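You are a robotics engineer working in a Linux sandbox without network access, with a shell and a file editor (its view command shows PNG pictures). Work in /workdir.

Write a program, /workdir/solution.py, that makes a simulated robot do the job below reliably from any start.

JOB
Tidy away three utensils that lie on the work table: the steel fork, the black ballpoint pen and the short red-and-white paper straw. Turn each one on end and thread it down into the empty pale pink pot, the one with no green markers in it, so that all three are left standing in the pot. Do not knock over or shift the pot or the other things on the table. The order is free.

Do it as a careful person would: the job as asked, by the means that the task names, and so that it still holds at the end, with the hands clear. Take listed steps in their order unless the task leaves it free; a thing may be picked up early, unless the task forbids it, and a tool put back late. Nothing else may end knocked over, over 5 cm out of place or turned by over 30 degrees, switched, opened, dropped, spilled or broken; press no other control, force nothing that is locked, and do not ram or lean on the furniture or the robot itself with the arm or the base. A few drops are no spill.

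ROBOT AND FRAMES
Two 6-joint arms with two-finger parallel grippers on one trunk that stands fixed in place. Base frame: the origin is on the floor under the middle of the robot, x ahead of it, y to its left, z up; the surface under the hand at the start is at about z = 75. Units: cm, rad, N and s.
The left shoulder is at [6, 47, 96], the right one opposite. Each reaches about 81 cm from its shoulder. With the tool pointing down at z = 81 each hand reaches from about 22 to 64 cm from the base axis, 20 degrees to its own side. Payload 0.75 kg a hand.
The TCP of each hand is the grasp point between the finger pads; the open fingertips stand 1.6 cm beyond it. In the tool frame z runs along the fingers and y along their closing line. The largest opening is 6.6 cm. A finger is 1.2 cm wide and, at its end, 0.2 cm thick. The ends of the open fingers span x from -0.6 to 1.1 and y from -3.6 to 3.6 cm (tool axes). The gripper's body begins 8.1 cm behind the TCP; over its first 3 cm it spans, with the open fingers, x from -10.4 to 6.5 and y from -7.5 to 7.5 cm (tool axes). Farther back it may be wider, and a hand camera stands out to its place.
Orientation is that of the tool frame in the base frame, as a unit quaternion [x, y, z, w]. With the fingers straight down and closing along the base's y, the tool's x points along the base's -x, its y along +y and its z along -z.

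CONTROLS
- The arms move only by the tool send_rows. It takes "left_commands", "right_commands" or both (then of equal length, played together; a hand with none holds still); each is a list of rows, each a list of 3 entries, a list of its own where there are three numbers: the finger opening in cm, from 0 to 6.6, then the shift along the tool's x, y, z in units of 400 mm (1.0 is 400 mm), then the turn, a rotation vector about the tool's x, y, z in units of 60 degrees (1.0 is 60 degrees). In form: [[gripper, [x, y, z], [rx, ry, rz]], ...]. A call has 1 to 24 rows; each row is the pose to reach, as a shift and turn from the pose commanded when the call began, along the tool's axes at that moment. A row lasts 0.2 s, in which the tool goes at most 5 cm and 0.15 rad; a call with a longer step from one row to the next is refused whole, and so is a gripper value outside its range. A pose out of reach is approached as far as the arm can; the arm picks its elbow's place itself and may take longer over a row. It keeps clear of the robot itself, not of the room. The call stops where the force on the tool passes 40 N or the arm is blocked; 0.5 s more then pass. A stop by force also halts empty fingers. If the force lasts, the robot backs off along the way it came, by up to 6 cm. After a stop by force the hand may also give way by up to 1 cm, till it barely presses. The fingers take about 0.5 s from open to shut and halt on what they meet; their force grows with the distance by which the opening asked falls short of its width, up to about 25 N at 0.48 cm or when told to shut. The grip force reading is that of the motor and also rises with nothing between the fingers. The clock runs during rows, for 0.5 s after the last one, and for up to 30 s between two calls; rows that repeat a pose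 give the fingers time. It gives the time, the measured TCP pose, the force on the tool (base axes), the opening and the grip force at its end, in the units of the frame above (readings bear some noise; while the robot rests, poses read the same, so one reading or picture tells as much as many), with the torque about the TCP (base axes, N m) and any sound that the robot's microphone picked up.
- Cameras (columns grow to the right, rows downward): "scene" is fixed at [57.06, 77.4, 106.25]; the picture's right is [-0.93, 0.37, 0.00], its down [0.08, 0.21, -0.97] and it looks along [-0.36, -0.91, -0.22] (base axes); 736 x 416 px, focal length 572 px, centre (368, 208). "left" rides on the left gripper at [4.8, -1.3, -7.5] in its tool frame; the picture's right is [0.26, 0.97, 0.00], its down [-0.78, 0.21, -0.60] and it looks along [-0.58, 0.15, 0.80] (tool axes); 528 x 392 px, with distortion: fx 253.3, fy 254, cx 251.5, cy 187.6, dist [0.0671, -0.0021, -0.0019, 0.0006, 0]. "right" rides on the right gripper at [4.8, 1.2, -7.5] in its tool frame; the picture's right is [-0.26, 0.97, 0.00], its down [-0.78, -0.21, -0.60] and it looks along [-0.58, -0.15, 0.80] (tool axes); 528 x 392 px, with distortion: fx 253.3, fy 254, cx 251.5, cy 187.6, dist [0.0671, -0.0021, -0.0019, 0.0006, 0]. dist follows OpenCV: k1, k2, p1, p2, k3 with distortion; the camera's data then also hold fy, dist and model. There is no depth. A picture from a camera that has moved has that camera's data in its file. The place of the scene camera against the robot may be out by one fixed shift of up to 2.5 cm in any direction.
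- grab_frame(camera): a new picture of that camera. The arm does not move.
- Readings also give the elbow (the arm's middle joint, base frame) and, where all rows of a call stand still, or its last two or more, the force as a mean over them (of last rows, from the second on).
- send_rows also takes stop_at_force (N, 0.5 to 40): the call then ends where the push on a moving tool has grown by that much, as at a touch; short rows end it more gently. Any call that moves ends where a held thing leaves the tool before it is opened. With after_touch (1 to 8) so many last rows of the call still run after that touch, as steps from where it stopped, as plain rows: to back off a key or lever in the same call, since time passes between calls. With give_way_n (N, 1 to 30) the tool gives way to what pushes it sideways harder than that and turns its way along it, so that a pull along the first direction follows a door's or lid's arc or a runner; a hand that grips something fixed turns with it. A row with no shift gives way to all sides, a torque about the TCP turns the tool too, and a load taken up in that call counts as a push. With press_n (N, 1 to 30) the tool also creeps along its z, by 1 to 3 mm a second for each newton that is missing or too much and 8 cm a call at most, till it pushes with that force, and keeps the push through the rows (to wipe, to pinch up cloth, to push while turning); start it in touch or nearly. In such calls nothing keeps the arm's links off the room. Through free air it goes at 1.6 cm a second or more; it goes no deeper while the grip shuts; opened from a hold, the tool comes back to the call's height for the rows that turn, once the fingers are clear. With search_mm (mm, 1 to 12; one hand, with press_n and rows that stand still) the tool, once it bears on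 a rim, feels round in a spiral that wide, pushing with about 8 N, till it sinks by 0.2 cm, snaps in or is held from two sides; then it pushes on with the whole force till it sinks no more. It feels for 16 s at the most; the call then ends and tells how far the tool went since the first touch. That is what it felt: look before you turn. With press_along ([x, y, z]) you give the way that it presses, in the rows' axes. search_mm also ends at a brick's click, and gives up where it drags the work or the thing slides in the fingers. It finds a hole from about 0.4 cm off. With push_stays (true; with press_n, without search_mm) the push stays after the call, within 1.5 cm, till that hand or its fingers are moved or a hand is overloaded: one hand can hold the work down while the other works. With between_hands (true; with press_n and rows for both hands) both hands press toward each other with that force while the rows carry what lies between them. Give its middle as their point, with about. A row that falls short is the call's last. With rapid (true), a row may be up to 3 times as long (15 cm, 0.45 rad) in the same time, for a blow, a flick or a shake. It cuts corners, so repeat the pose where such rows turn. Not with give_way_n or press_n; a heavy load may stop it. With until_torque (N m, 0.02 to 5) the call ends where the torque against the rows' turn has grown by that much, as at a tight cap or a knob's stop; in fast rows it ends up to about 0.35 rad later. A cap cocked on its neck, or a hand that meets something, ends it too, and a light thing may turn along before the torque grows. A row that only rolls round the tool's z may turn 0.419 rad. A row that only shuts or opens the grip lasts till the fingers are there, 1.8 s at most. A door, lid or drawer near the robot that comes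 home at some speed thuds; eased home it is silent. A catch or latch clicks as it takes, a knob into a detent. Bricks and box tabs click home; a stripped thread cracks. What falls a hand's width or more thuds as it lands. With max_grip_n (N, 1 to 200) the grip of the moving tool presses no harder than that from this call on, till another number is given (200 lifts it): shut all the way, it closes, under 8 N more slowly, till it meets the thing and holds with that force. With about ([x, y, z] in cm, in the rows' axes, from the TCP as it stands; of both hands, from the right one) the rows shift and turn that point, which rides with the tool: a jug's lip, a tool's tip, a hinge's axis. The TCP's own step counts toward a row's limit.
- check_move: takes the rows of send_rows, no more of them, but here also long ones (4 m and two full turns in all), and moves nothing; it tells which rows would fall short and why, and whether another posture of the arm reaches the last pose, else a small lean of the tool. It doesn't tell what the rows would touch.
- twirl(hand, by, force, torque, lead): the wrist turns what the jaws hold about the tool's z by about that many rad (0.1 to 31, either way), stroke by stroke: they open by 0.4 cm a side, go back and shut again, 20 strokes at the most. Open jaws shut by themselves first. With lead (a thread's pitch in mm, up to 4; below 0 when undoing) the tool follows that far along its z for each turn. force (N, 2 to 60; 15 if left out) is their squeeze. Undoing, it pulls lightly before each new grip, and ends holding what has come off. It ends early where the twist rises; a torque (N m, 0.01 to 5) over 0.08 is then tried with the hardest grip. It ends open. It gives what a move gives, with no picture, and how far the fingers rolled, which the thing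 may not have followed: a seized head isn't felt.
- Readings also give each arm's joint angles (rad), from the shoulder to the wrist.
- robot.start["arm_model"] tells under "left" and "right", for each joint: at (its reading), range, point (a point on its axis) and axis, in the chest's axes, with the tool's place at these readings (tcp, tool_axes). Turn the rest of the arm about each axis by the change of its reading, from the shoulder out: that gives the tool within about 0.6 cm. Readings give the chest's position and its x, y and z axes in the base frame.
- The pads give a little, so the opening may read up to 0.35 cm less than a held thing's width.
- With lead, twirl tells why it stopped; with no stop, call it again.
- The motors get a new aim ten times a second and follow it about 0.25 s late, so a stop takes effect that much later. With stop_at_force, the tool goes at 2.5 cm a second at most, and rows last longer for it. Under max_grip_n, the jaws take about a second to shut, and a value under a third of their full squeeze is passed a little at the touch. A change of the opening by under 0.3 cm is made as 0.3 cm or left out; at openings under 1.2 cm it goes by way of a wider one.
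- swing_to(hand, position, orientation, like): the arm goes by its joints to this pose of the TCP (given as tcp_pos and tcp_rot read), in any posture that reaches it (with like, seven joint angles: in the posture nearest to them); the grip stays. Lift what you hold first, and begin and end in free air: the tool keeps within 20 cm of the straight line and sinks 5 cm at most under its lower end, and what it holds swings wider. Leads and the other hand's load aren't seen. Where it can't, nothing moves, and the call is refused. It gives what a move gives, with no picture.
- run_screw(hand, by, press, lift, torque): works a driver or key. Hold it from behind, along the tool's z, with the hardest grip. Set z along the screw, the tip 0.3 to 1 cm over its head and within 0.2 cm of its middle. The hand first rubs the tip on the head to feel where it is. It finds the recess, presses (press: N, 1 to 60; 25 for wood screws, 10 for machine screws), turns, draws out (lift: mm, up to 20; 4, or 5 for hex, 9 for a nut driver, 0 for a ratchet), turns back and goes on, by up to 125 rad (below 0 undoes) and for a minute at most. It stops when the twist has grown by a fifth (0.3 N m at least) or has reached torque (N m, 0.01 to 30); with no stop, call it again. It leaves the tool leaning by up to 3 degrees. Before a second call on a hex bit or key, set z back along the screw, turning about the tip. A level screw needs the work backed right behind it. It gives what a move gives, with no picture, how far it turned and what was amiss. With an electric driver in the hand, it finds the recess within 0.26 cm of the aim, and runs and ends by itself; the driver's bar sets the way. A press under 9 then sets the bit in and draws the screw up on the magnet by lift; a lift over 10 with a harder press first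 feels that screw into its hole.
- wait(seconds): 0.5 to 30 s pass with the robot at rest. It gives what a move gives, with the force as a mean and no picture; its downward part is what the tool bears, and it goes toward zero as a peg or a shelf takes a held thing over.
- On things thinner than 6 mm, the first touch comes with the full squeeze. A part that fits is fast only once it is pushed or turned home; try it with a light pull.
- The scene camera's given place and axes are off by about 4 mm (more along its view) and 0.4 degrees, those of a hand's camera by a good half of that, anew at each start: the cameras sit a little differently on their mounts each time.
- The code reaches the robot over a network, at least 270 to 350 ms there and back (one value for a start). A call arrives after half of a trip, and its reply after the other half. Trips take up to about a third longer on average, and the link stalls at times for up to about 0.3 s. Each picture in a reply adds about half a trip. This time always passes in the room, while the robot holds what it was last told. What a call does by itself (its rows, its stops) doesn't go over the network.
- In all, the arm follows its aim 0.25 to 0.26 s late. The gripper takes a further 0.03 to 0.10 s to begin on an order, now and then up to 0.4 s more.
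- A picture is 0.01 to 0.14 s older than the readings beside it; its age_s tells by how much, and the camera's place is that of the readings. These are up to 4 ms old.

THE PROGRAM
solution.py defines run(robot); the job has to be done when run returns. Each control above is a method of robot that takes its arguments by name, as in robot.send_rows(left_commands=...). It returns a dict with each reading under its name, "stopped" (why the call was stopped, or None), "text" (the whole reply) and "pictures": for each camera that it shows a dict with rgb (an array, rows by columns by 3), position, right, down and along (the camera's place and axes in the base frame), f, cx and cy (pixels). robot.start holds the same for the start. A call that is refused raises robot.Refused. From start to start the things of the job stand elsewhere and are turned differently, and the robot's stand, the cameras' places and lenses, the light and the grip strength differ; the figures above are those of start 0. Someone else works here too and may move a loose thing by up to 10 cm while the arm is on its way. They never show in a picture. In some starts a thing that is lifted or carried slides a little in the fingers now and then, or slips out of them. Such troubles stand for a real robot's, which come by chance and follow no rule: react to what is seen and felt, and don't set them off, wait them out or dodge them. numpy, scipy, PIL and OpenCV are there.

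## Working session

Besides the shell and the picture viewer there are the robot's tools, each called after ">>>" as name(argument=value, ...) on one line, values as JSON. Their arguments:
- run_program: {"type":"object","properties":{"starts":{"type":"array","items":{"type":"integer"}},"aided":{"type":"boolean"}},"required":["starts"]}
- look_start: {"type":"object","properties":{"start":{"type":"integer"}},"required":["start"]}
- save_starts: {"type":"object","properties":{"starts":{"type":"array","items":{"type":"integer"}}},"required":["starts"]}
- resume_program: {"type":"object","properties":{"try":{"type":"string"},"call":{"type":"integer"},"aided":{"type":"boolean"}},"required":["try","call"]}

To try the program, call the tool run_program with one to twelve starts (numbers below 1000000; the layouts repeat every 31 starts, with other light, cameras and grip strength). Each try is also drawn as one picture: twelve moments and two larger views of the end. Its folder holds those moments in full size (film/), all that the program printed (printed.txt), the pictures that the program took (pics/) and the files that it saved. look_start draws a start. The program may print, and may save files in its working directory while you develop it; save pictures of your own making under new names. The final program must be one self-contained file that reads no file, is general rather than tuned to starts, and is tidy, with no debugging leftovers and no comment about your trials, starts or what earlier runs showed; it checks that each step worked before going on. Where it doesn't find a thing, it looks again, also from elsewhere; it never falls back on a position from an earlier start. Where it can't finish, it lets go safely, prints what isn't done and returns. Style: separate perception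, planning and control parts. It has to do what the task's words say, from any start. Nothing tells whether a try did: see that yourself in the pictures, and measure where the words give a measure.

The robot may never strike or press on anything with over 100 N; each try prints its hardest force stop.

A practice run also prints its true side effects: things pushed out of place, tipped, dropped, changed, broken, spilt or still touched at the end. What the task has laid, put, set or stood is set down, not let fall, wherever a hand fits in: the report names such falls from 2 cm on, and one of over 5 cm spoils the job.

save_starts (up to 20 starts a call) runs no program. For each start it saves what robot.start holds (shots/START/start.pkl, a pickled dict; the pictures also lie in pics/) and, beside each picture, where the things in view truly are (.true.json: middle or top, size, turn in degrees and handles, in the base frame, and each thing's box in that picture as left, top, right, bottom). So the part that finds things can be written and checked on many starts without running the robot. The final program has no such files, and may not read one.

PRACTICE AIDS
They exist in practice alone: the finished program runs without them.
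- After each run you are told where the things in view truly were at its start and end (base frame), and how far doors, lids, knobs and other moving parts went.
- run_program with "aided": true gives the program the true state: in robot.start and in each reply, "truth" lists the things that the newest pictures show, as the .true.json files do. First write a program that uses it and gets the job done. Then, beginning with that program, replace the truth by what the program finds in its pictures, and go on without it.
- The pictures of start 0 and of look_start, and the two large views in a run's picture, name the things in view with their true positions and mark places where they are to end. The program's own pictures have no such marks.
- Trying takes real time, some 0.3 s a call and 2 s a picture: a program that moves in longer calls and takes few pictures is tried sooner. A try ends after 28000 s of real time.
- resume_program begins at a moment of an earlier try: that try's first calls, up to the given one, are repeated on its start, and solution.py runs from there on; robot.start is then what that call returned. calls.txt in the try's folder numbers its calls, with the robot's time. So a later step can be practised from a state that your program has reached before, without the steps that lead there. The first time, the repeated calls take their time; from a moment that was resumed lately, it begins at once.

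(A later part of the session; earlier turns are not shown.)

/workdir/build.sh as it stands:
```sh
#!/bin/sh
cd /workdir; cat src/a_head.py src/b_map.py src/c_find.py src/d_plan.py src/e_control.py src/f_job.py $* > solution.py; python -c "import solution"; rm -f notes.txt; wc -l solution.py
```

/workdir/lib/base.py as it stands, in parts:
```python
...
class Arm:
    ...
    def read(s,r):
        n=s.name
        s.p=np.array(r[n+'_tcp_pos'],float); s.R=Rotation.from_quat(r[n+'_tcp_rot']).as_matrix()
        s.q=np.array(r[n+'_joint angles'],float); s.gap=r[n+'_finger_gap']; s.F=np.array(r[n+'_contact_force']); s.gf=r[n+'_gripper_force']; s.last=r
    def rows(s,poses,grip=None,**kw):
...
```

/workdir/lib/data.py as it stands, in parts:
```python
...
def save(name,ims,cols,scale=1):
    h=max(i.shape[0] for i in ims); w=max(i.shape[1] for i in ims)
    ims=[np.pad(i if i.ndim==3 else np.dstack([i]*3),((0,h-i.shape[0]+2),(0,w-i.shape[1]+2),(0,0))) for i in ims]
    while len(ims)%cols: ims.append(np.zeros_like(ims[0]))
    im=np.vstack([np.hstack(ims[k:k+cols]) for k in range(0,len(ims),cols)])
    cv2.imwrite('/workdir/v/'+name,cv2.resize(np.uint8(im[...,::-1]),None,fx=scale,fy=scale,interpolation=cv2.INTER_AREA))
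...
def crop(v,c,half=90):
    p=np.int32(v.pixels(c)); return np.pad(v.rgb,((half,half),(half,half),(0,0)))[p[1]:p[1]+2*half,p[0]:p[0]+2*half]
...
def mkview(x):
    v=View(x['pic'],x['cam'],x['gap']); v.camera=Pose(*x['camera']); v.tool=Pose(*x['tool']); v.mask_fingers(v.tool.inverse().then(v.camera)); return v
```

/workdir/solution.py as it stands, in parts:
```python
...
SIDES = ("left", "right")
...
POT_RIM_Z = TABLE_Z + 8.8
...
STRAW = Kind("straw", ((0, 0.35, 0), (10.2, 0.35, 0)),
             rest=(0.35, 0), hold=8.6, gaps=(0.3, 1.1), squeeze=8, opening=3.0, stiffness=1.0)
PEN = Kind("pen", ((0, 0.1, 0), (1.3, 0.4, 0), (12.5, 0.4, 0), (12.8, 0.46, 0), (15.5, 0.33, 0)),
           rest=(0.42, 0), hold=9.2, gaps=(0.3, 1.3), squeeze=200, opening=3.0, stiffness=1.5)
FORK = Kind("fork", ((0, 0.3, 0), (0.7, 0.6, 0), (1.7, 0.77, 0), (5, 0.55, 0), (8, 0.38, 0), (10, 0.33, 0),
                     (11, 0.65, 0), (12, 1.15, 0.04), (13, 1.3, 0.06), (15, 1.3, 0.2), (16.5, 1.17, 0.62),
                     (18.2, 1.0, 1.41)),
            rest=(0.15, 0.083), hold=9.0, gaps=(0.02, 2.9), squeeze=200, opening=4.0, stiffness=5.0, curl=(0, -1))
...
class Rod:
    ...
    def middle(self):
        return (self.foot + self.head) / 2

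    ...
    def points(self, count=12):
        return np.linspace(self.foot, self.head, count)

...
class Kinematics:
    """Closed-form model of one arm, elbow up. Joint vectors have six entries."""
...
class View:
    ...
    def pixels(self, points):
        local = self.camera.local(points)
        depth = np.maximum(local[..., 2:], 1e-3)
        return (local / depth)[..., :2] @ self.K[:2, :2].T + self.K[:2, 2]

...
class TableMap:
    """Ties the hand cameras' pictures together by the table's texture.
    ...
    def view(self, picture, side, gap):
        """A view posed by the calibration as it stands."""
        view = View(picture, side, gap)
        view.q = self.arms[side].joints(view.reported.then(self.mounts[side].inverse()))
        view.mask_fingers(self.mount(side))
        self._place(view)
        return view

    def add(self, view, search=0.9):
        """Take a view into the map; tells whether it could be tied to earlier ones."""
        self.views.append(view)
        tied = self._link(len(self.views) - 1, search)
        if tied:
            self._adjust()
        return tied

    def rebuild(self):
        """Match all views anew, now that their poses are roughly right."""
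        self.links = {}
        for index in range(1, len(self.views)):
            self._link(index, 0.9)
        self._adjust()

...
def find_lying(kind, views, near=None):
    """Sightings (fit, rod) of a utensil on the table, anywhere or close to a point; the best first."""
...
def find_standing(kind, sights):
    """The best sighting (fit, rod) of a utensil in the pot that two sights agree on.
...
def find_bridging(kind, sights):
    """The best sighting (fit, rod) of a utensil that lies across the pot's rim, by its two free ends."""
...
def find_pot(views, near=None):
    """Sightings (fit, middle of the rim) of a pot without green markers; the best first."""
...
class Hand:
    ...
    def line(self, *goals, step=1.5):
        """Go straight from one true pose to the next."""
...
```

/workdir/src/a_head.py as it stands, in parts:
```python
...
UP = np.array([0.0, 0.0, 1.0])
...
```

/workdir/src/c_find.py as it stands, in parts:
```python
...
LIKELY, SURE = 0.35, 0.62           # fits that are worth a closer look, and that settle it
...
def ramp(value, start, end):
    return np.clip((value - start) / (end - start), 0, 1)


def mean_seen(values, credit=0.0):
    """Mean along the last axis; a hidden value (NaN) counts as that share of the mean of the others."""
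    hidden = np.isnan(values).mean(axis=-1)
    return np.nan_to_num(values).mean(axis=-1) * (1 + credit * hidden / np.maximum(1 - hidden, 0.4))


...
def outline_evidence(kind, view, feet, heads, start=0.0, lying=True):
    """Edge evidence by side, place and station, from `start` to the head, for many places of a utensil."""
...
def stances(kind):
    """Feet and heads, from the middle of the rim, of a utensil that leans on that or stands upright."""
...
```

```bash
cd /workdir && cat > lib/t43.py <<'E'
import sys,glob,json,pickle,numpy as np
sys.path.insert(0,'/workdir')
from PIL import Image, ImageDraw
import solution as S
from solution import *
np.set_printoptions(suppress=True,precision=2,linewidth=200)
def load(f):
    c=json.load(open(f[:-3]+'json')); c['rgb']=np.array(Image.open(f).convert('RGB')); return c
d='/workdir/runs/040_start340'
start=pickle.load(open('/workdir/shots/340/start.pkl','rb'))
arms={s:Kinematics(start,s) for s in SIDES}; T=TableMap(start,arms)
fs=[f for f in sorted(glob.glob(d+'/pics/*.png')) if '000_' not in f]
V={}
for i,f in enumerate(fs):
    name=f.split('/')[-1][:-4]; side=name.split('_')[1]
    if name[:3] in ('055','073','092','111','130','155'): continue
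    v=T.view(load(f),side,6.6); T.add(v,5.0 if i<14 else 0.9); V[name]=v
    if i==13: T.rebuild()
pickle.dump(V,open('/tmp/v340.pkl','wb'))
pot=np.array([37.3,-3.3,POT_RIM_Z]); sights=[]
for n in ['176_right','178_right','180_right','184_left']:
    s=find_pot([V[n]],pot); print(n,s[0]); sights.append((V[n],s[0][1]))
    if len(sights)>1:
        for k in (STRAW,PEN,FORK):
            f,r=find_standing(k,sights); print('   ',k.name,'%.2f'%f,r.foot,r.head)
        print('   bridge %.2f'%find_bridging(FORK,sights)[0])
out=Image.new('RGB',(4*400,400))
for i,(v,p) in enumerate(sights):
    im=Image.fromarray(v.rgb).resize((528*3,392*3),Image.BICUBIC); D=ImageDraw.Draw(im)
    for k,c in ((STRAW,'red'),(PEN,'blue'),(FORK,'lime')):
        r=find_standing(k,sights)[1]; px=(v.pixels(r.points(2))+.5)*3; D.line([tuple(x) for x in px],fill=c,width=2)
    u,w=v.pixels(p)*3; out.paste(im.crop((int(u-330),int(w-330),int(u+330),int(w+330))).resize((400,400)),(400*i,0))
out.save('/tmp/o.png')
for n in ['176_right','178_right','180_right','184_left']:
    print(n,[(round(f,2),r.middle[:2]) for f,r in find_lying(FORK,[V[n]],pot)])
print([(round(f,2),r.middle[:2]) for f,r in find_lying(FORK,[v for v,_ in sights],pot)])
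E
python lib/t43.py
```

```text
176_right (np.float64(0.9213930368423462), array([37.22, -4.1 , 83.8 ]))
178_right (np.float64(0.9241980314254761), array([37.23, -4.12, 83.8 ]))
    straw 1.12 [36.73 -4.12 75.7 ] [40.41 -2.93 85.14]
    pen 0.86 [36.73 -2.12 75.7 ] [36.34 -9.97 89.06]
    fork 0.31 [35.73 -5.12 75.7 ] [39.88 -9.   92.99]
   bridge 0.03
180_right (np.float64(0.9457293748855591), array([37.28, -4.1 , 83.8 ]))
    straw 1.15 [37.28 -4.1  75.7 ] [40.44 -2.88 85.32]
    pen 1.00 [38.28 -5.1  75.7 ] [35.36 -8.38 90.56]
    fork 0.34 [36.28 -6.1  75.7 ] [32.62 -0.39 92.59]
   bridge 0.04
184_left (np.float64(0.900357723236084), array([37.3 , -4.11, 83.8 ]))
    straw 1.15 [37.3  -4.11 75.7 ] [40.46 -2.9  85.32]
    pen 1.00 [38.3  -5.11 75.7 ] [35.38 -8.39 90.56]
    fork 0.70 [38.8  -2.11 75.7 ] [31.75 -1.87 92.47]
   bridge 0.03
176_right [(np.float64(0.87), array([ 45.62, -14.99])), (np.float64(0.54), array([ 46.18, -12.6 ])), (np.float64(0.39), array([ 45.94, -18.15]))]
178_right []
180_right [(np.float64(0.59), array([ 45.8, -14.5])), (np.float64(0.5), array([ 46.72, -10.58])), (np.float64(0.39), array([43.73, -5.19])), (np.float64(0.38), array([44.07, -5.6 ]))]
184_left [(np.float64(0.67), array([46.05, -9.71])), (np.float64(0.47), array([ 45.72, -13.4 ])), (np.float64(0.45), array([46.43, -9.86])), (np.float64(0.39), array([47.13, -7.43])), (np.float64(0.36), array([41.96, -9.83]))]
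[(np.float64(0.88), array([ 45.62, -14.94])), (np.float64(0.5), array([ 46.48, -11.41])), (np.float64(0.4), array([ 45.71, -14.57])), (np.float64(0.38), array([ 45.91, -18.12]))]
```

View /tmp/o.png

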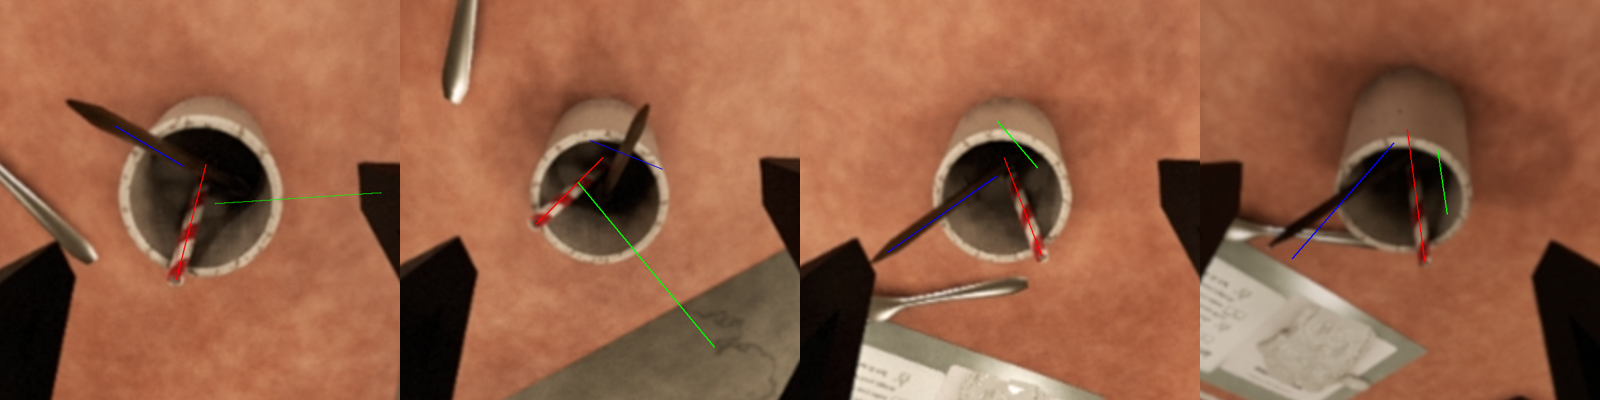

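```bash
cd /workdir && cat > solution.py <<'E'
import numpy as np
def run(robot):
    s=robot.start
    for k in ('right_tcp_pos','right_tcp_rot','right_finger_gap','right_contact_force','right_gripper_force','stopped'): print(k,s.get(k))
    for cam in ('scene','right'):
        r=robot.grab_frame(camera=cam)
        print([ (t['name'],t.get('centre'),t.get('tilt')) for t in r.get('truth') or [] if t['name'] in('fork','ballpoint pen','paper straw')])
E
cat > lib/t44.py <<'E'
import sys,glob,pickle,numpy as np,os
sys.path.insert(0,'/workdir/keep')
n=0
for f in sorted(glob.glob('/workdir/runs/*/log.pkl')):
    print(f.split('/')[-2],os.path.getsize(f)//1000000,end='; ')
E
python lib/t44.py; ls keep keep/v5; grep -l "inspect" lib/*.py
```

```text
003_start2 2; 004_start19 29; 004_start21 29; 005_start8 13; 006_start12 52; 008_start0 23; 008_start3 26; 009_start32 23; 009_start35 26; 009_start36 23; 009_start37 23; 009_start38 23; 009_start41 26; 009_start47 26; 009_start48 31; 009_start51 27; 009_start56 23; 009_start57 23; 009_start61 23; 010_start35 26; 010_start48 24; 012_start63 18; 012_start71 16; 012_start73 16; 013_start63 11; 013_start71 12; 013_start73 11; 014_start62 51; 014_start63 21; 014_start64 21; 014_start65 24; 014_start67 23; 014_start68 36; 014_start69 22; 014_start70 21; 014_start71 28; 014_start72 26; 014_start73 21; 014_start74 39; 015_start75 23; 015_start76 22; 015_start77 22; 015_start78 22; 015_start79 33; 015_start80 22; 015_start81 22; 015_start82 22; 015_start83 22; 018_start79 24; 018_start84 22; 018_start85 22; 018_start86 22; 018_start87 22; 018_start88 22; 018_start89 24; 018_start90 22; 018_start91 22; 018_start92 22; 019_start63 0; 019_start71 0; 019_start73 0; 019_start75 109; 019_start77 58; 019_start81 96; 020_start63 63; 020_start71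 55; 020_start75 62; 020_start81 71; 021_start63 68; 021_start67 41; 021_start68 75; 021_start69 70; 021_start71 66; 021_start73 81; 023_start93 36; 023_start94 34; 023_start95 30; 023_start97 46; 023_start98 36; 023_start99 37; 024_start100 29; 024_start101 121; 024_start102 28; 024_start104 26; 025_start100 42; 025_start101 54; 025_start105 52; 025_start106 32; 026_start107 22; 026_start108 23; 026_start109 22; 026_start110 28; 026_start111 24; 026_start112 22; 026_start113 24; 026_start123 24; 026_start127 30; 026_start134 29; 027_start114 34; 027_start115 22; 027_start116 22; 027_start117 22; 027_start118 22; 027_start119 24; 027_start120 22; 027_start121 22; 027_start122 22; 027_start124 22; 028_start125 22; 028_start126 22; 028_start128 22; 028_start129 24; 028_start130 22; 028_start131 22; 028_start132 23; 028_start145 28; 028_start176 22; 028_start207 22; 030_start114 11; 030_start314 11; 033_start0 33; 033_start11 19; 033_start27 19; 033_start28 19; 034_start128 22; 034_start159 26; 034_start190 22; 034_start314 22; 034_start35 22; 034_start4 22; 034_start66 22; 034_start97 22; 035_start310 22; 035_start311 22; 035_start313 24; 035_start317 22; keep:
edge_surveys.pkl
groups.pkl
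inspect.pkl
notes_011_start62.txt
notes_011_start63.txt
notes_011_start64.txt
notes_011_start65.txt
notes_011_start66.txt
notes_011_start67.txt
notes_011_start68.txt
notes_011_start69.txt
notes_011_start70.txt
notes_011_start71.txt
notes_011_start72.txt
notes_011_start73.txt
postures.pkl
scenes.pkl
v1
v2
v3
v4
v5

keep/v5:
a_head.py
b_map.py
c_find.py
d_plan.py
e_control.py
f_job.py
lib/data.py
lib/t20.py
lib/t24.py
lib/t25.py
lib/t26.py
lib/t28.py
lib/t39.py
```

>>> resume_program(try="040_start340", call=139, aided=true)

```text
start 340: the program ran to its end; ended at 301 s after 2 calls; force stops 0; side effects: fork was dropped, not set down; picture: runs/042_start340/film.png
truly, at the start (base frame, cm): fork middle [33.0, -30.8, 75.8], turned -45.0 degrees; pot top [37.3, -3.3, 75.7], turned -19.0 degrees; ballpoint pen middle [47.6, 8.9, 75.4], turned 178.0 degrees; paper straw middle [57.1, -29.1, 75.6], turned -137.0 degrees; record card middle [43.3, -34.2, 75.1], turned -133.0 degrees; pen pot middle [37.3, -3.3, 79.4], turned -19.0 degrees; jigger middle [50.9, -44.2, 79.3], turned -135.0 degrees; instruction card middle [56.4, -26.3, 75.2], turned -135.0 degrees; scent menu middle [57.3, -26.2, 75.1], turned -136.0 degrees; scent strip middle [61.7, -34.7, 75.2], turned 50.0 degrees; metal sheet middle [60.6, -21.9, 75.0], turned -134.0 degrees; spray button middle [34.0, -61.4, 85.4], slid to -0.0 (shut 0.0, open 0.4); wipe sachet middle [47.8, -52.5, 75.1], turned 127.0 degrees; crumpled tissue middle [55.7, -49.0, 76.3]; spray head middle [34.0, -61.4, 80.1], turned -95.0 degrees; scent strip middle [64.3, -38.5, 75.0], turned 53.0 degrees
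truly, at the end (base frame, cm): fork middle [46.1, -13.9, 75.8], turned 79.0 degrees; pot top [37.3, -3.3, 75.7], turned -19.0 degrees; ballpoint pen middle [36.6, -4.9, 82.3], turned -94.0 degrees; paper straw middle [38.7, -2.7, 80.6], turned 20.0 degrees; pen pot middle [37.3, -3.3, 79.4], turned -19.0 degrees; used glove middle [62.8, -13.6, 76.4]; instruction card middle [56.5, -26.3, 75.2], turned -135.0 degrees; metal sheet middle [60.6, -21.9, 75.0], turned -134.0 degrees; scent menu middle [64.8, -15.8, 75.1], turned -133.0 degrees; scent menu middle [57.5, -26.2, 75.1], turned -136.0 degrees; record card middle [43.3, -34.2, 75.1], turned -133.0 degrees
truly, parts that move: spray button slides from 0 (shut) to 4 (open) mm: -0 at the start, -0 to -0 on the way, -0 at the end
right_tcp_pos [36.95, -3.64, 98.24]
right_tcp_rot [0.817, -0.528, 0.211, -0.093]
right_finger_gap 0.0
right_contact_force [-0.7, 1.2, 0.0]
right_gripper_force 24.3
stopped stopped in row 24 (right hand): the held thing left the tool; the commanded pose is now the measured one
[('fork', [46.1, -13.9, 75.8], 0), ('ballpoint pen', [36.6, -4.9, 82.3], 57), ('paper straw', [38.7, -2.7, 80.6], 68)]
[('fork', [46.1, -13.9, 75.8], 0), ('ballpoint pen', [36.6, -4.9, 82.3], 57), ('paper straw', [38.7, -2.7, 80.6], 68)]
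```

>>> resume_program(try="040_start340", call=138, aided=true)

```text
start 340: the program ran to its end; ended at 294 s after 2 calls; force stops 0; side effects: fork is still touched; picture: runs/043_start340/film.png
truly, at the start (base frame, cm): fork middle [33.0, -30.8, 75.8], turned -45.0 degrees; pot top [37.3, -3.3, 75.7], turned -19.0 degrees; ballpoint pen middle [47.6, 8.9, 75.4], turned 178.0 degrees; paper straw middle [57.1, -29.1, 75.6], turned -137.0 degrees; record card middle [43.3, -34.2, 75.1], turned -133.0 degrees; pen pot middle [37.3, -3.3, 79.4], turned -19.0 degrees; jigger middle [50.9, -44.2, 79.3], turned -135.0 degrees; instruction card middle [56.4, -26.3, 75.2], turned -135.0 degrees; scent menu middle [57.3, -26.2, 75.1], turned -136.0 degrees; scent strip middle [61.7, -34.7, 75.2], turned 50.0 degrees; metal sheet middle [60.6, -21.9, 75.0], turned -134.0 degrees; spray button middle [34.0, -61.4, 85.4], slid to -0.0 (shut 0.0, open 0.4); wipe sachet middle [47.8, -52.5, 75.1], turned 127.0 degrees; crumpled tissue middle [55.7, -49.0, 76.3]; spray head middle [34.0, -61.4, 80.1], turned -95.0 degrees; scent strip middle [64.3, -38.5, 75.0], turned 53.0 degrees
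truly, at the end (base frame, cm): fork middle [34.4, -31.3, 78.8], turned -42.0 degrees; pot top [37.3, -3.3, 75.7], turned -19.0 degrees; ballpoint pen middle [36.6, -4.9, 82.3], turned -94.0 degrees; paper straw middle [38.7, -2.7, 80.6], turned 20.0 degrees; record card middle [43.3, -34.2, 75.1], turned -133.0 degrees; jigger middle [50.9, -44.2, 79.3], turned -135.0 degrees; instruction card middle [56.5, -26.3, 75.2], turned -135.0 degrees; scent menu middle [57.5, -26.2, 75.1], turned -136.0 degrees; wipe sachet middle [47.8, -52.5, 75.1], turned 127.0 degrees; scent strip middle [61.9, -34.7, 75.2], turned 49.0 degrees; crumpled tissue middle [55.7, -49.0, 76.3]; pen pot middle [37.3, -3.3, 79.4], turned -19.0 degrees; metal sheet middle [60.6, -21.9, 75.0], turned -134.0 degrees; spray bottle middle [34.0, -61.4, 79.0], turned -95.0 degrees; spray head middle [34.0, -61.4, 80.1], turned -95.0 degrees; spray button middle [34.0, -61.4, 85.4], slid to -0.0 (shut 0.0, open 0.4)
truly, parts that move: spray button slides from 0 (shut) to 4 (open) mm: -0 at the start, -0 to -0 on the way, -0 at the end
right_tcp_pos [33.47, -30.69, 79.69]
right_tcp_rot [0.358, 0.901, -0.071, 0.233]
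right_finger_gap 0.77
right_contact_force [2.8, 3.7, -11.3]
right_gripper_force 31.1
stopped None
[('fork', [34.4, -31.3, 78.8], 0), ('ballpoint pen', [36.6, -4.9, 82.3], 57), ('paper straw', [38.7, -2.7, 80.6], 68)]
[('fork', [34.4, -31.3, 78.8], 0), ('ballpoint pen', [36.6, -4.9, 82.3], 57), ('paper straw', [38.7, -2.7, 80.6], 68)]
```

```bash
cd /workdir && cat lib/data.py lib/t39.py; echo ----; cat lib/t28.py
```

```text
import pickle,glob,os,sys,time
for f in ('a_head','b_map'): exec(open(f'/workdir/src/{f}.py').read())
if os.path.exists('/workdir/src/c_find.py'): exec(open('/workdir/src/c_find.py').read())
import warnings; warnings.simplefilter('ignore')
np.set_printoptions(suppress=True,precision=2,linewidth=170)
TN={'straw':'paper straw','pen':'ballpoint pen','fork':'fork'}
def load(run):
    log=pickle.load(open(run+'/log.pkl','rb')); out=[]
    for i,e in enumerate(log):
        if 'camera' not in e: continue
        v=View(e['pic'],e['cam'],e['gap']); v.camera=Pose(*e['camera']); v.tool=Pose(*e['tool'])
        v.mask_fingers(v.tool.inverse().then(v.camera)); v.e=e; v.i=i; out.append(v)
    return out
def true_rod(v,k):
    t=v.e['truth'].get(TN[k.name])
    if t is None: return None
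    c=np.array(t['centre'],float); u=heading(rad(t['yaw'])); c[2]=t['foot_top_z'][0]+k.rise(0)
    return Rod(k,c+u*k.length/2,c-u*k.length/2)
def strip(v,rod,half=2.5,cell=0.05,z=None,extra=2):
    u=heading(azimuth(rod.footward)); n=np.cross(UP,u); L=rod.kind.length/2+extra
    a,b=np.meshgrid(np.arange(-L,L,cell),np.arange(-half,half,cell))
    P=rod.middle+a[...,None]*u+b[...,None]*n
    if z is not None: P[...,2]=z
    return np.uint8(np.nan_to_num(v.sample(v.rgb,P)))
def save(name,ims,cols,scale=1):
    h=max(i.shape[0] for i in ims); w=max(i.shape[1] for i in ims)
    ims=[np.pad(i if i.ndim==3 else np.dstack([i]*3),((0,h-i.shape[0]+2),(0,w-i.shape[1]+2),(0,0))) for i in ims]
    while len(ims)%cols: ims.append(np.zeros_like(ims[0]))
    im=np.vstack([np.hstack(ims[k:k+cols]) for k in range(0,len(ims),cols)])
    cv2.imwrite('/workdir/v/'+name,cv2.resize(np.uint8(im[...,::-1]),None,fx=scale,fy=scale,interpolation=cv2.INTER_AREA))
RUNS=sorted(glob.glob('/workdir/runs/00[89]_*'))
import json
def start_truth(s):
    th={}
    for c in ['scene','left','right']:
        for t in json.load(open(f'/workdir/shots/{s%31}/pics/000_{c}.true.json'))['things']: th.setdefault(t['name'],t)
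    return th
def talls(th):
    f=th['fork']; R=rot_z(rad(f['yaw']))[:2,:2]
    return {n:(R@(np.array(c)-[45.1,-8.5])+f['centre'][:2],r,h) for n,c,r,h in (('jigger',(67.3,-5.2),2.0,83.5),('glass',(74.1,24.6),4.25,91.4),('spray',(67.5,-29.4),1.6,85.6))}
def inspects(name='inspect'):
    out=[]
    for run,d,pot,inside in pickle.load(open(f'/workdir/keep/{name}.pkl','rb')):
        v=View.__new__(View); v.__dict__.update(d)
        for k in ('camera','tool','reported'): setattr(v,k,Pose(*d[k]))
        v.run,v.pot,v.inside=run,pot,inside; out.append(v)
    return out
def crop(v,c,half=90):
    p=np.int32(v.pixels(c)); return np.pad(v.rgb,((half,half),(half,half),(0,0)))[p[1]:p[1]+2*half,p[0]:p[0]+2*half]
def postures():
    out=[]
    for e in pickle.load(open('/workdir/keep/postures.pkl','rb')):
        v=View(e['pic'],e['cam'],e['gap']); v.camera=Pose(*e['camera']); v.tool=Pose(*e['tool']); v.mask_fingers(v.tool.inverse().then(v.camera)); e.pop('pic'); v.e=e
        v.c=np.array(e['t']['centre'])+e['bias']*[1,1,0]; v.face=e['face']; v.yaw=rad(e['t']['yaw']); out.append(v)
    return out
def mkview(x):
    v=View(x['pic'],x['cam'],x['gap']); v.camera=Pose(*x['camera']); v.tool=Pose(*x['tool']); v.mask_fingers(v.tool.inverse().then(v.camera)); return v
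import sys
sys.path.insert(0,'lib'); from data import *
exec(open('src/d_plan.py').read())
for run in sorted(glob.glob('runs/018_*')+glob.glob('runs/015_*'))[int(sys.argv[1])::2]:
    V=load(run); first=V[:14]; res=[]
    I=[v for v in V if v.e.get('tag')=='inspect']
    for v in I[-6:]:
        c=np.array(v.e['truth']['pen pot']['centre']); p=find_pot([v],c)
        if not p: continue
        sc=Scene(pot=p[0][1]); sc.standing={k:find_standing(k,[(w,p[0][1]) for w in I if abs(w.e['n']-v.e['n'])<7])[1] for k in (PEN,STRAW)}
        f=[x for k in FALLEN_FORKS[1:2] for x in find_lying(k,[v],c)]
        tf=v.e['truth']['fork']['centre']
        f=[(fit,r) for fit,r in f if fit>0.45 and refine_lying(r,first)[0]<0.55*fit and not sc.hides(r,v.camera.p) and (tf[2]>77 or np.linalg.norm(r.middle-tf)>3)]
        res+=[(round(float(fit),2),v.e['n'],np.round(r.middle[:2]).tolist()) for fit,r in f[:1]]
    print(run,res)
----
exec(open('/workdir/lib/data.py').read())
V=inspects(); groups=[]
for v in V:
    if groups and groups[-1][-1].run==v.run and v.e['n']-groups[-1][-1].e['n']<6 and groups[-1][-1].inside==v.inside and len(groups[-1])<4: groups[-1].append(v)
    else: groups.append([v])
for g in groups:
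    if len(g)<2: continue
    out='%s %3d '%(g[0].run[-2:],g[0].e['n'])
    for k in (STRAW,PEN,FORK):
        t=g[-1].e['truth'].get(TN[k.name]); single=[find_standing(k,[(v,v.pot)]) for v in g]; fit,rod=find_standing(k,[(v,v.pot) for v in g])
        tp=np.array(g[-1].e['truth']['pen pot']['centre'])
        err=lambda r:np.hypot(*(r.middle-g[-1].pot-t['centre']+tp)[:2]) if g[0].inside[k.name] else np.nan
        b=max(single,key=lambda e:e[0])
        out+='| %s%s max %.2f e%3.1f pooled %.2f e%3.1f '%(k.name[0],'+' if g[0].inside[k.name] else '-',b[0],err(b[1]),fit,err(rod))
    print(out,len(g))
```

```bash
cd /workdir && ./build.sh && md5sum solution.py && cat > lib/t45.py <<'E'
import sys
sys.path.insert(0,'/workdir/lib'); from data import *
def tables(kind,view,pot):
    feet,heads=ST[kind]; start=3.0 if kind is STRAW else 10.0
    rays=pot+heads-view.camera.p
    broad=np.linalg.norm(np.cross(heads-feet,rays),axis=1)/np.linalg.norm(rays,axis=1)/kind.length
    ev=outline_evidence(kind,view,pot+feet,pot+heads,start=start,lying=False)
    sides=mean_seen(ev.reshape(2,len(feet),3,-1),0.85)
    fit=np.mean(np.sqrt(0.7*sides.min(axis=0)+0.3*sides.max(axis=0)),axis=-1)**2
    return np.float16([fit,broad,np.isfinite(ev).mean(axis=(0,2))])
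ST={k:stances(k) for k in (STRAW,PEN,FORK)}
if __name__=='__main__':
    runs=[r[:-8] for r in sorted(glob.glob('/workdir/runs/*/log.pkl')) if r.split('/')[-2]>='014'][int(sys.argv[1])::2]
    out=[]
    for run in runs:
        log=[e for e in pickle.load(open(run+'/log.pkl','rb')) if 'camera' in e]
        groups=[]
        for i,e in enumerate(log):
            if e.get('tag')=='inspect' and 'pen pot' in e['truth']:
                if groups and groups[-1][-1]==i-1 and len(groups[-1])<4: groups[-1].append(i)
                else: groups.append([i-1,i])
        for g in groups:
            th=log[g[-1]]['truth']; c=np.array(th['pen pot']['centre'],float); rows=[]
            for i in g:
                v=mkview(log[i]); p=find_pot([v],c)
                if p and p[0][0]>SURE: rows.append(dict(i=i,n=log[i]['n'],pot=p[0][1],t={k.name:tables(k,v,p[0][1]) for k in ST}))
            if len(rows)>1: out.append(dict(run=run.split('/')[-1],rows=rows,truth={k:th.get(TN[k]) for k in TN},c=c))
    pickle.dump(out,open('/tmp/ins%s.pkl'%sys.argv[1],'wb')); print(len(out))
E
(OMP_NUM_THREADS=1 python lib/t45.py 0 & OMP_NUM_THREADS=1 python lib/t45.py 1; wait)
```

```text
1790 solution.py
601e9da06fcd45f9e9a3e17f79a93488  solution.py
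150
183
```

```bash
cd /workdir && cat > lib/t46.py <<'E'
import sys
sys.path.insert(0,'/workdir/lib'); from data import *
G=[g for k in (0,1) for g in pickle.load(open('/tmp/ins%d.pkl'%k,'rb'))]
ST={k.name:stances(k) for k in (STRAW,PEN,FORK)}
def inside(g,k):
    t=g['truth'][k]
    return bool(t) and np.hypot(*(np.array(t['centre'])-g['c'])[:2])<4.5 and t['centre'][2]>79 and (t.get('tilt') or 0)>35
def old(T):
    votes=[ramp(t[1],0.1,0.35)*np.array([t[0],np.ones_like(t[0])]) for t in T]
    return np.max([(a+b)[0]/np.maximum((a+b)[1],1) for a,b in itertools.combinations(votes,2)],axis=0)
def pooled(lo,hi,floor):
    def f(T):
        w=np.array([ramp(t[1],lo,hi) for t in T]); x=np.array([t[0] for t in T])
        return (w*x).sum(0)/np.maximum(w.sum(0),floor)
    return f
def pooled_seen(lo,hi,floor):
    def f(T):
        w=np.array([ramp(t[1],lo,hi)*ramp(t[2],0.2,0.7) for t in T]); x=np.array([t[0] for t in T])
        return (w*x).sum(0)/np.maximum(w.sum(0),floor)
    return f
def geo(lo,hi,floor):
    def f(T):
        w=np.array([ramp(t[1],lo,hi)*ramp(t[2],0.2,0.7) for t in T]); x=np.array([t[0] for t in T])
        return ((w*np.sqrt(x)).sum(0)/np.maximum(w.sum(0),floor))**2
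    return f
R={'old':old,'pool':pooled(.1,.35,1),'poolS':pooled_seen(.1,.35,1),'geo':geo(.1,.35,1),'geo.2':geo(.15,.45,1),'pool.2':pooled_seen(.15,.45,1)}
if __name__=='__main__':
  for k in ('straw','pen','fork'):
    pos=[(g,[np.float32(r['t'][k]) for r in g['rows']]) for g in G if inside(g,k)]
    neg=[(g,[np.float32(r['t'][k]) for r in g['rows']]) for g in G if not inside(g,k)]
    neg4=[(a[0],(a[1]+b[1])[:4]) for a,b in zip(neg,neg[1:]) if a[0]['run']==b[0]['run'] and len(a[1])<4]
    print(k,len(pos),len(neg),len(neg4),'pos>2 views',sum(len(t)>2 for _,t in pos),'neg>2 views',sum(len(t)>2 for _,t in neg))
    for name,f in R.items():
        s=lambda L:np.sort([f(t).max() for _,t in L])
        print('  %-7s'%name,'pos low',s(pos)[:6],'p10 %.2f'%np.percentile(s(pos),10),'| neg high',s(neg)[-5:],'| neg4',s(neg4)[-5:] if neg4 else '')
E
python lib/t46.py
```

```text
straw 295 38 17 pos>2 views 70 neg>2 views 22
  old     pos low [0.43 0.43 0.44 0.46 0.46 0.46] p10 0.65 | neg high [0.16 0.16 0.17 0.18 0.2 ] | neg4 [0.11 0.15 0.16 0.16 0.17]
  pool    pos low [0.26 0.35 0.37 0.39 0.43 0.43] p10 0.59 | neg high [0.07 0.08 0.08 0.09 0.09] | neg4 [0.05 0.05 0.06 0.07 0.07]
  poolS   pos low [0.26 0.37 0.39 0.43 0.43 0.46] p10 0.64 | neg high [0.07 0.08 0.08 0.09 0.09] | neg4 [0.05 0.05 0.06 0.07 0.07]
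  geo     pos low [0.22 0.23 0.37 0.38 0.38 0.39] p10 0.62 | neg high [0.05 0.05 0.06 0.06 0.07] | neg4 [0.04 0.04 0.04 0.04 0.05]
  geo.2   pos low [0.14 0.22 0.23 0.28 0.34 0.38] p10 0.62 | neg high [0.05 0.05 0.06 0.06 0.07] | neg4 [0.04 0.04 0.04 0.04 0.05]
  pool.2  pos low [0.23 0.25 0.33 0.36 0.39 0.4 ] p10 0.64 | neg high [0.07 0.07 0.07 0.07 0.07] | neg4 [0.04 0.05 0.05 0.06 0.06]
pen 200 133 27 pos>2 views 51 neg>2 views 41
  old     pos low [0.33 0.37 0.38 0.4  0.42 0.43] p10 0.65 | neg high [0.78 0.97 0.99 1.   1.  ] | neg4 [0.84 0.97 0.99 1.   1.  ]
  pool    pos low [0.31 0.32 0.34 0.37 0.37 0.42] p10 0.60 | neg high [0.78 0.97 0.99 1.   1.  ] | neg4 [0.45 0.46 0.5  0.54 0.55]
  poolS   pos low [0.31 0.32 0.34 0.37 0.37 0.42] p10 0.67 | neg high [0.78 0.97 0.99 1.   1.  ] | neg4 [0.45 0.46 0.5  0.54 0.55]
  geo     pos low [0.31 0.32 0.33 0.36 0.36 0.37] p10 0.58 | neg high [0.76 0.97 0.99 1.   1.  ] | neg4 [0.26 0.37 0.38 0.39 0.41]
  geo.2   pos low [0.31 0.32 0.33 0.36 0.36 0.37] p10 0.58 | neg high [0.81 0.97 0.99 1.   1.  ] | neg4 [0.27 0.38 0.39 0.39 0.41]
  pool.2  pos low [0.31 0.32 0.34 0.36 0.37 0.37] p10 0.67 | neg high [0.87 0.97 0.99 1.   1.  ] | neg4 [0.43 0.47 0.54 0.54 0.55]
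fork 96 237 113 pos>2 views 24 neg>2 views 68
  old     pos low [0.29 0.32 0.35 0.41 0.42 0.43] p10 0.47 | neg high [0.55 0.56 0.58 0.59 0.6 ] | neg4 [0.73 0.74 0.74 0.79 0.8 ]
  pool    pos low [0.16 0.17 0.3  0.34 0.35 0.38] p10 0.44 | neg high [0.49 0.5  0.52 0.54 0.59] | neg4 [0.37 0.38 0.38 0.41 0.42]
  poolS   pos low [0.16 0.22 0.3  0.34 0.35 0.38] p10 0.44 | neg high [0.49 0.5  0.52 0.54 0.59] | neg4 [0.37 0.38 0.38 0.41 0.42]
  geo     pos low [0.15 0.21 0.27 0.28 0.32 0.34] p10 0.41 | neg high [0.47 0.5  0.51 0.52 0.59] | neg4 [0.3  0.3  0.35 0.4  0.4 ]
  geo.2   pos low [0.15 0.2  0.26 0.28 0.32 0.34] p10 0.41 | neg high [0.47 0.5  0.51 0.52 0.59] | neg4 [0.29 0.3  0.35 0.37 0.37]
  pool.2  pos low [0.15 0.21 0.29 0.29 0.34 0.38] p10 0.44 | neg high [0.49 0.5  0.52 0.54 0.59] | neg4 [0.32 0.32 0.38 0.38 0.4 ]
```

```bash
cd /workdir && cat > lib/t47.py <<'E'
__name__='x'; exec(open('/workdir/lib/t46.py').read())
import functools
@functools.lru_cache(4)
def logof(run): return [e for e in pickle.load(open('/workdir/runs/'+run+'/log.pkl','rb')) if 'camera' in e]
def sheet(items,k,f,name):
    ims=[]
    for g in items:
        T=[np.float32(r['t'][k]) for r in g['rows']]; s=f(T); j=s.argmax(); feet,heads=ST[k]
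        print(g['run'],[r['n'] for r in g['rows']],'%.2f'%s[j],[np.round(t[:,j],2).tolist() for t in T],g['truth'][k] and (g['truth'][k]['centre'],g['truth'][k].get('tilt')),g['c'])
        for n in range(4):
            if n>=len(g['rows']): ims.append(np.zeros((200,200,3),np.uint8)); continue
            r=g['rows'][n]; v=mkview(logof(g['run'])[r['i']]); c=np.int32(v.pixels(r['pot']+2*UP))
            for P in (r['pot']+heads[j],r['pot']+feet[j]+(heads[j]-feet[j])*0.55): cv2.circle(v.rgb,tuple(np.int32(v.pixels(P)).tolist()),2,(0,255,0),-1)
            ims.append(crop(v,r['pot']+2*UP,100))
    save(name,ims,8)
k='fork'; f=R['poolS']; sc=lambda g:f([np.float32(r['t'][k]) for r in g['rows']]).max()
if len(sys.argv)>1:
    pos=sorted([g for g in G if inside(g,k)],key=sc)[:12]; neg=sorted([g for g in G if not inside(g,k)],key=sc)[-12:]
    sheet(pos,k,f,'pos.png'); print(); sheet(neg,k,f,'neg.png')
    k='pen'
    for g in sorted([g for g in G if not inside(g,k)],key=sc)[-8:]: print(g['run'],g['rows'][0]['n'],'%.2f'%sc(g),g['truth']['pen'] and g['truth']['pen']['centre'],g['c'])
E
python lib/t47.py 1
```

```text
027_start114 [133, 136, 139, 142] 0.16 [[0.019999999552965164, 0.7599999904632568, 0.8600000143051147], [0.05000000074505806, 0.6899999976158142, 1.0], [0.019999999552965164, 0.9900000095367432, 1.0], [0.6700000166893005, 0.28999999165534973, 1.0]] ([28.9, 7.7, 83.8], 100) [27.5  6.8 79.4]
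023_start95 [186, 188, 190, 192] 0.22 [[0.0, 0.9100000262260437, 0.0], [0.11999999731779099, 0.8600000143051147, 0.8600000143051147], [0.15000000596046448, 0.8799999952316284, 0.6399999856948853], [0.38999998569488525, 0.3799999952316284, 1.0]] ([26.4, 18.8, 83.1], 122) [26.9 16.5 79.4]
027_start114 [180, 182, 184] 0.30 [[0.18000000715255737, 0.7799999713897705, 0.9300000071525574], [0.10999999940395355, 0.9300000071525574, 1.0], [0.6299999952316284, 0.4000000059604645, 1.0]] ([28.9, 7.7, 83.8], 100) [27.5  6.8 79.4]
028_start132 [133, 135, 138] 0.34 [[0.25, 0.8299999833106995, 1.0], [0.5600000023841858, 0.5699999928474426, 1.0], [0.20000000298023224, 0.8600000143051147, 0.8100000023841858]] ([23.1, 4.8, 83.0], 49) [24.3  2.6 79.4]
023_start95 [192, 195] 0.35 [[0.0, 0.8899999856948853, 1.0], [0.75, 0.3199999928474426, 1.0]] ([26.4, 18.8, 83.1], 122) [26.9 16.5 79.4]
025_start100 [222, 224, 226] 0.38 [[0.6800000071525574, 0.8500000238418579, 0.7799999713897705], [0.23000000417232513, 0.75, 0.8899999856948853], [0.23000000417232513, 0.699999988079071, 0.9900000095367432]] ([37.1, 20.9, 82.9], 47) [35.6 18.8 79.4]
014_start74 [188, 190, 192] 0.38 [[0.20999999344348907, 0.9100000262260437, 0.7099999785423279], [0.7400000095367432, 0.8700000047683716, 1.0], [0.1899999976158142, 0.9100000262260437, 0.7099999785423279]] ([33.8, 7.8, 82.9], 47) [32.2  5.8 79.4]
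015_start75 [131, 134, 137] 0.39 [[0.5600000023841858, 0.8199999928474426, 0.9900000095367432], [0.5, 0.6800000071525574, 1.0], [0.11999999731779099, 0.9599999785423279, 0.7099999785423279]] ([29.8, 8.5, 83.1], 49) [27.7  6.7 79.4]
014_start74 [122, 125, 128] 0.41 [[0.49000000953674316, 0.7799999713897705, 1.0], [0.5099999904632568, 0.6800000071525574, 1.0], [0.2199999988079071, 0.7900000214576721, 1.0]] ([33.8, 7.8, 82.9], 47) [32.2  5.8 79.4]
015_start75 [137, 140] 0.43 [[0.14000000059604645, 0.9800000190734863, 0.7400000095367432], [0.7200000286102295, 0.7699999809265137, 1.0]] ([29.8, 8.5, 83.1], 49) [27.7  6.7 79.4]
014_start68 [257, 259, 261, 264] 0.44 [[0.23000000417232513, 0.47999998927116394, 1.0], [0.4000000059604645, 0.75, 1.0], [0.5600000023841858, 0.7900000214576721, 0.9599999785423279], [0.5799999833106995, 0.9599999785423279, 1.0]] ([24.1, -6.3, 83.2], 121) [24.7 -3.8 79.4]
028_start207 [130, 133] 0.46 [[0.5099999904632568, 0.8199999928474426, 1.0], [0.41999998688697815, 0.6700000166893005, 1.0]] ([29.0, 8.9, 83.0], 49) [27.5  6.8 79.4]

026_start112 [68, 70] 0.41 [[0.3100000023841858, 0.6100000143051147, 0.8100000023841858], [0.5600000023841858, 0.25, 1.0]] ([45.1, -8.5, 75.8], 0) [26.1  7.6 79.4]
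026_start112 [100, 102] 0.42 [[0.30000001192092896, 0.6100000143051147, 0.8199999928474426], [0.5899999737739563, 0.25999999046325684, 1.0]] ([45.1, -8.5, 75.8], 0) [26.1  7.6 79.4]
025_start100 [100, 102] 0.42 [[0.30000001192092896, 0.5699999928474426, 0.9300000071525574], [0.5699999928474426, 0.3100000023841858, 1.0]] ([45.1, -3.5, 75.8], 0) [35.6 18.8 79.4]
026_start109 [98, 100] 0.43 [[0.46000000834465027, 0.7200000286102295, 0.9700000286102295], [0.4000000059604645, 0.6800000071525574, 1.0]] ([50.1, -8.5, 75.8], 0) [42.5  2.7 79.4]
025_start105 [99, 101] 0.44 [[0.2199999988079071, 0.7300000190734863, 0.7900000214576721], [0.7599999904632568, 0.2800000011920929, 1.0]] ([45.1, -13.5, 75.8], 0) [32.2  5.8 79.4]
026_start113 [128, 131] 0.44 [[0.2199999988079071, 0.6299999952316284, 1.0], [0.699999988079071, 0.3199999928474426, 1.0]] ([50.1, -3.5, 75.8], 0) [44.6 11.9 79.4]
015_start78 [101, 103] 0.47 [[0.44999998807907104, 0.7300000190734863, 0.9900000095367432], [0.47999998927116394, 0.6899999976158142, 1.0]] ([50.1, -8.5, 75.8], 0) [42.5  2.7 79.4]
026_start134 [100, 102] 0.49 [[0.6499999761581421, 0.8199999928474426, 0.7799999713897705], [0.3199999928474426, 0.5899999737739563, 0.9300000071525574]] ([25.9, -37.9, 75.8], 0) [ 22.8 -23.3  79.4]
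024_start100 [174, 176] 0.50 [[0.46000000834465027, 0.7699999809265137, 0.9700000286102295], [0.5400000214576721, 0.4300000071525574, 1.0]] ([35.1, 18.0, 83.7], 6) [35.6 18.8 79.4]
024_start101 [135, 137] 0.52 [[0.5400000214576721, 0.5400000214576721, 0.9599999785423279], [0.47999998927116394, 0.23999999463558197, 1.0]] ([45.1, -13.5, 75.8], 0) [24.3  2.6 79.4]
025_start100 [161, 163] 0.54 [[0.2800000011920929, 0.800000011920929, 0.8999999761581421], [0.8100000023841858, 0.46000000834465027, 1.0]] ([36.0, 18.8, 83.7], 6) [35.6 18.8 79.4]
025_start101 [134, 136] 0.59 [[0.5799999833106995, 0.41999998688697815, 0.9399999976158142], [0.5899999737739563, 0.3400000035762787, 1.0]] ([45.1, -13.5, 75.8], 0) [24.3  2.6 79.4]
023_start94 226 0.64 [33.0, 9.2, 84.2] [34.  10.4 79.4]
025_start106 105 0.65 [28.4, 6.8, 84.2] [27.7  6.7 79.4]
024_start104 93 0.74 [34.2, 8.1, 84.2] [34.4  9.5 79.4]
025_start100 100 0.78 [35.8, 19.1, 84.2] [35.6 18.8 79.4]
025_start105 99 0.97 [33.1, 6.6, 84.2] [32.2  5.8 79.4]
025_start101 107 0.99 [25.2, 3.3, 84.2] [24.3  2.6 79.4]
024_start101 108 1.00 [25.2, 3.2, 84.2] [24.3  2.6 79.4]
024_start100 96 1.00 [36.4, 19.2, 84.2] [35.6 18.8 79.4]
```

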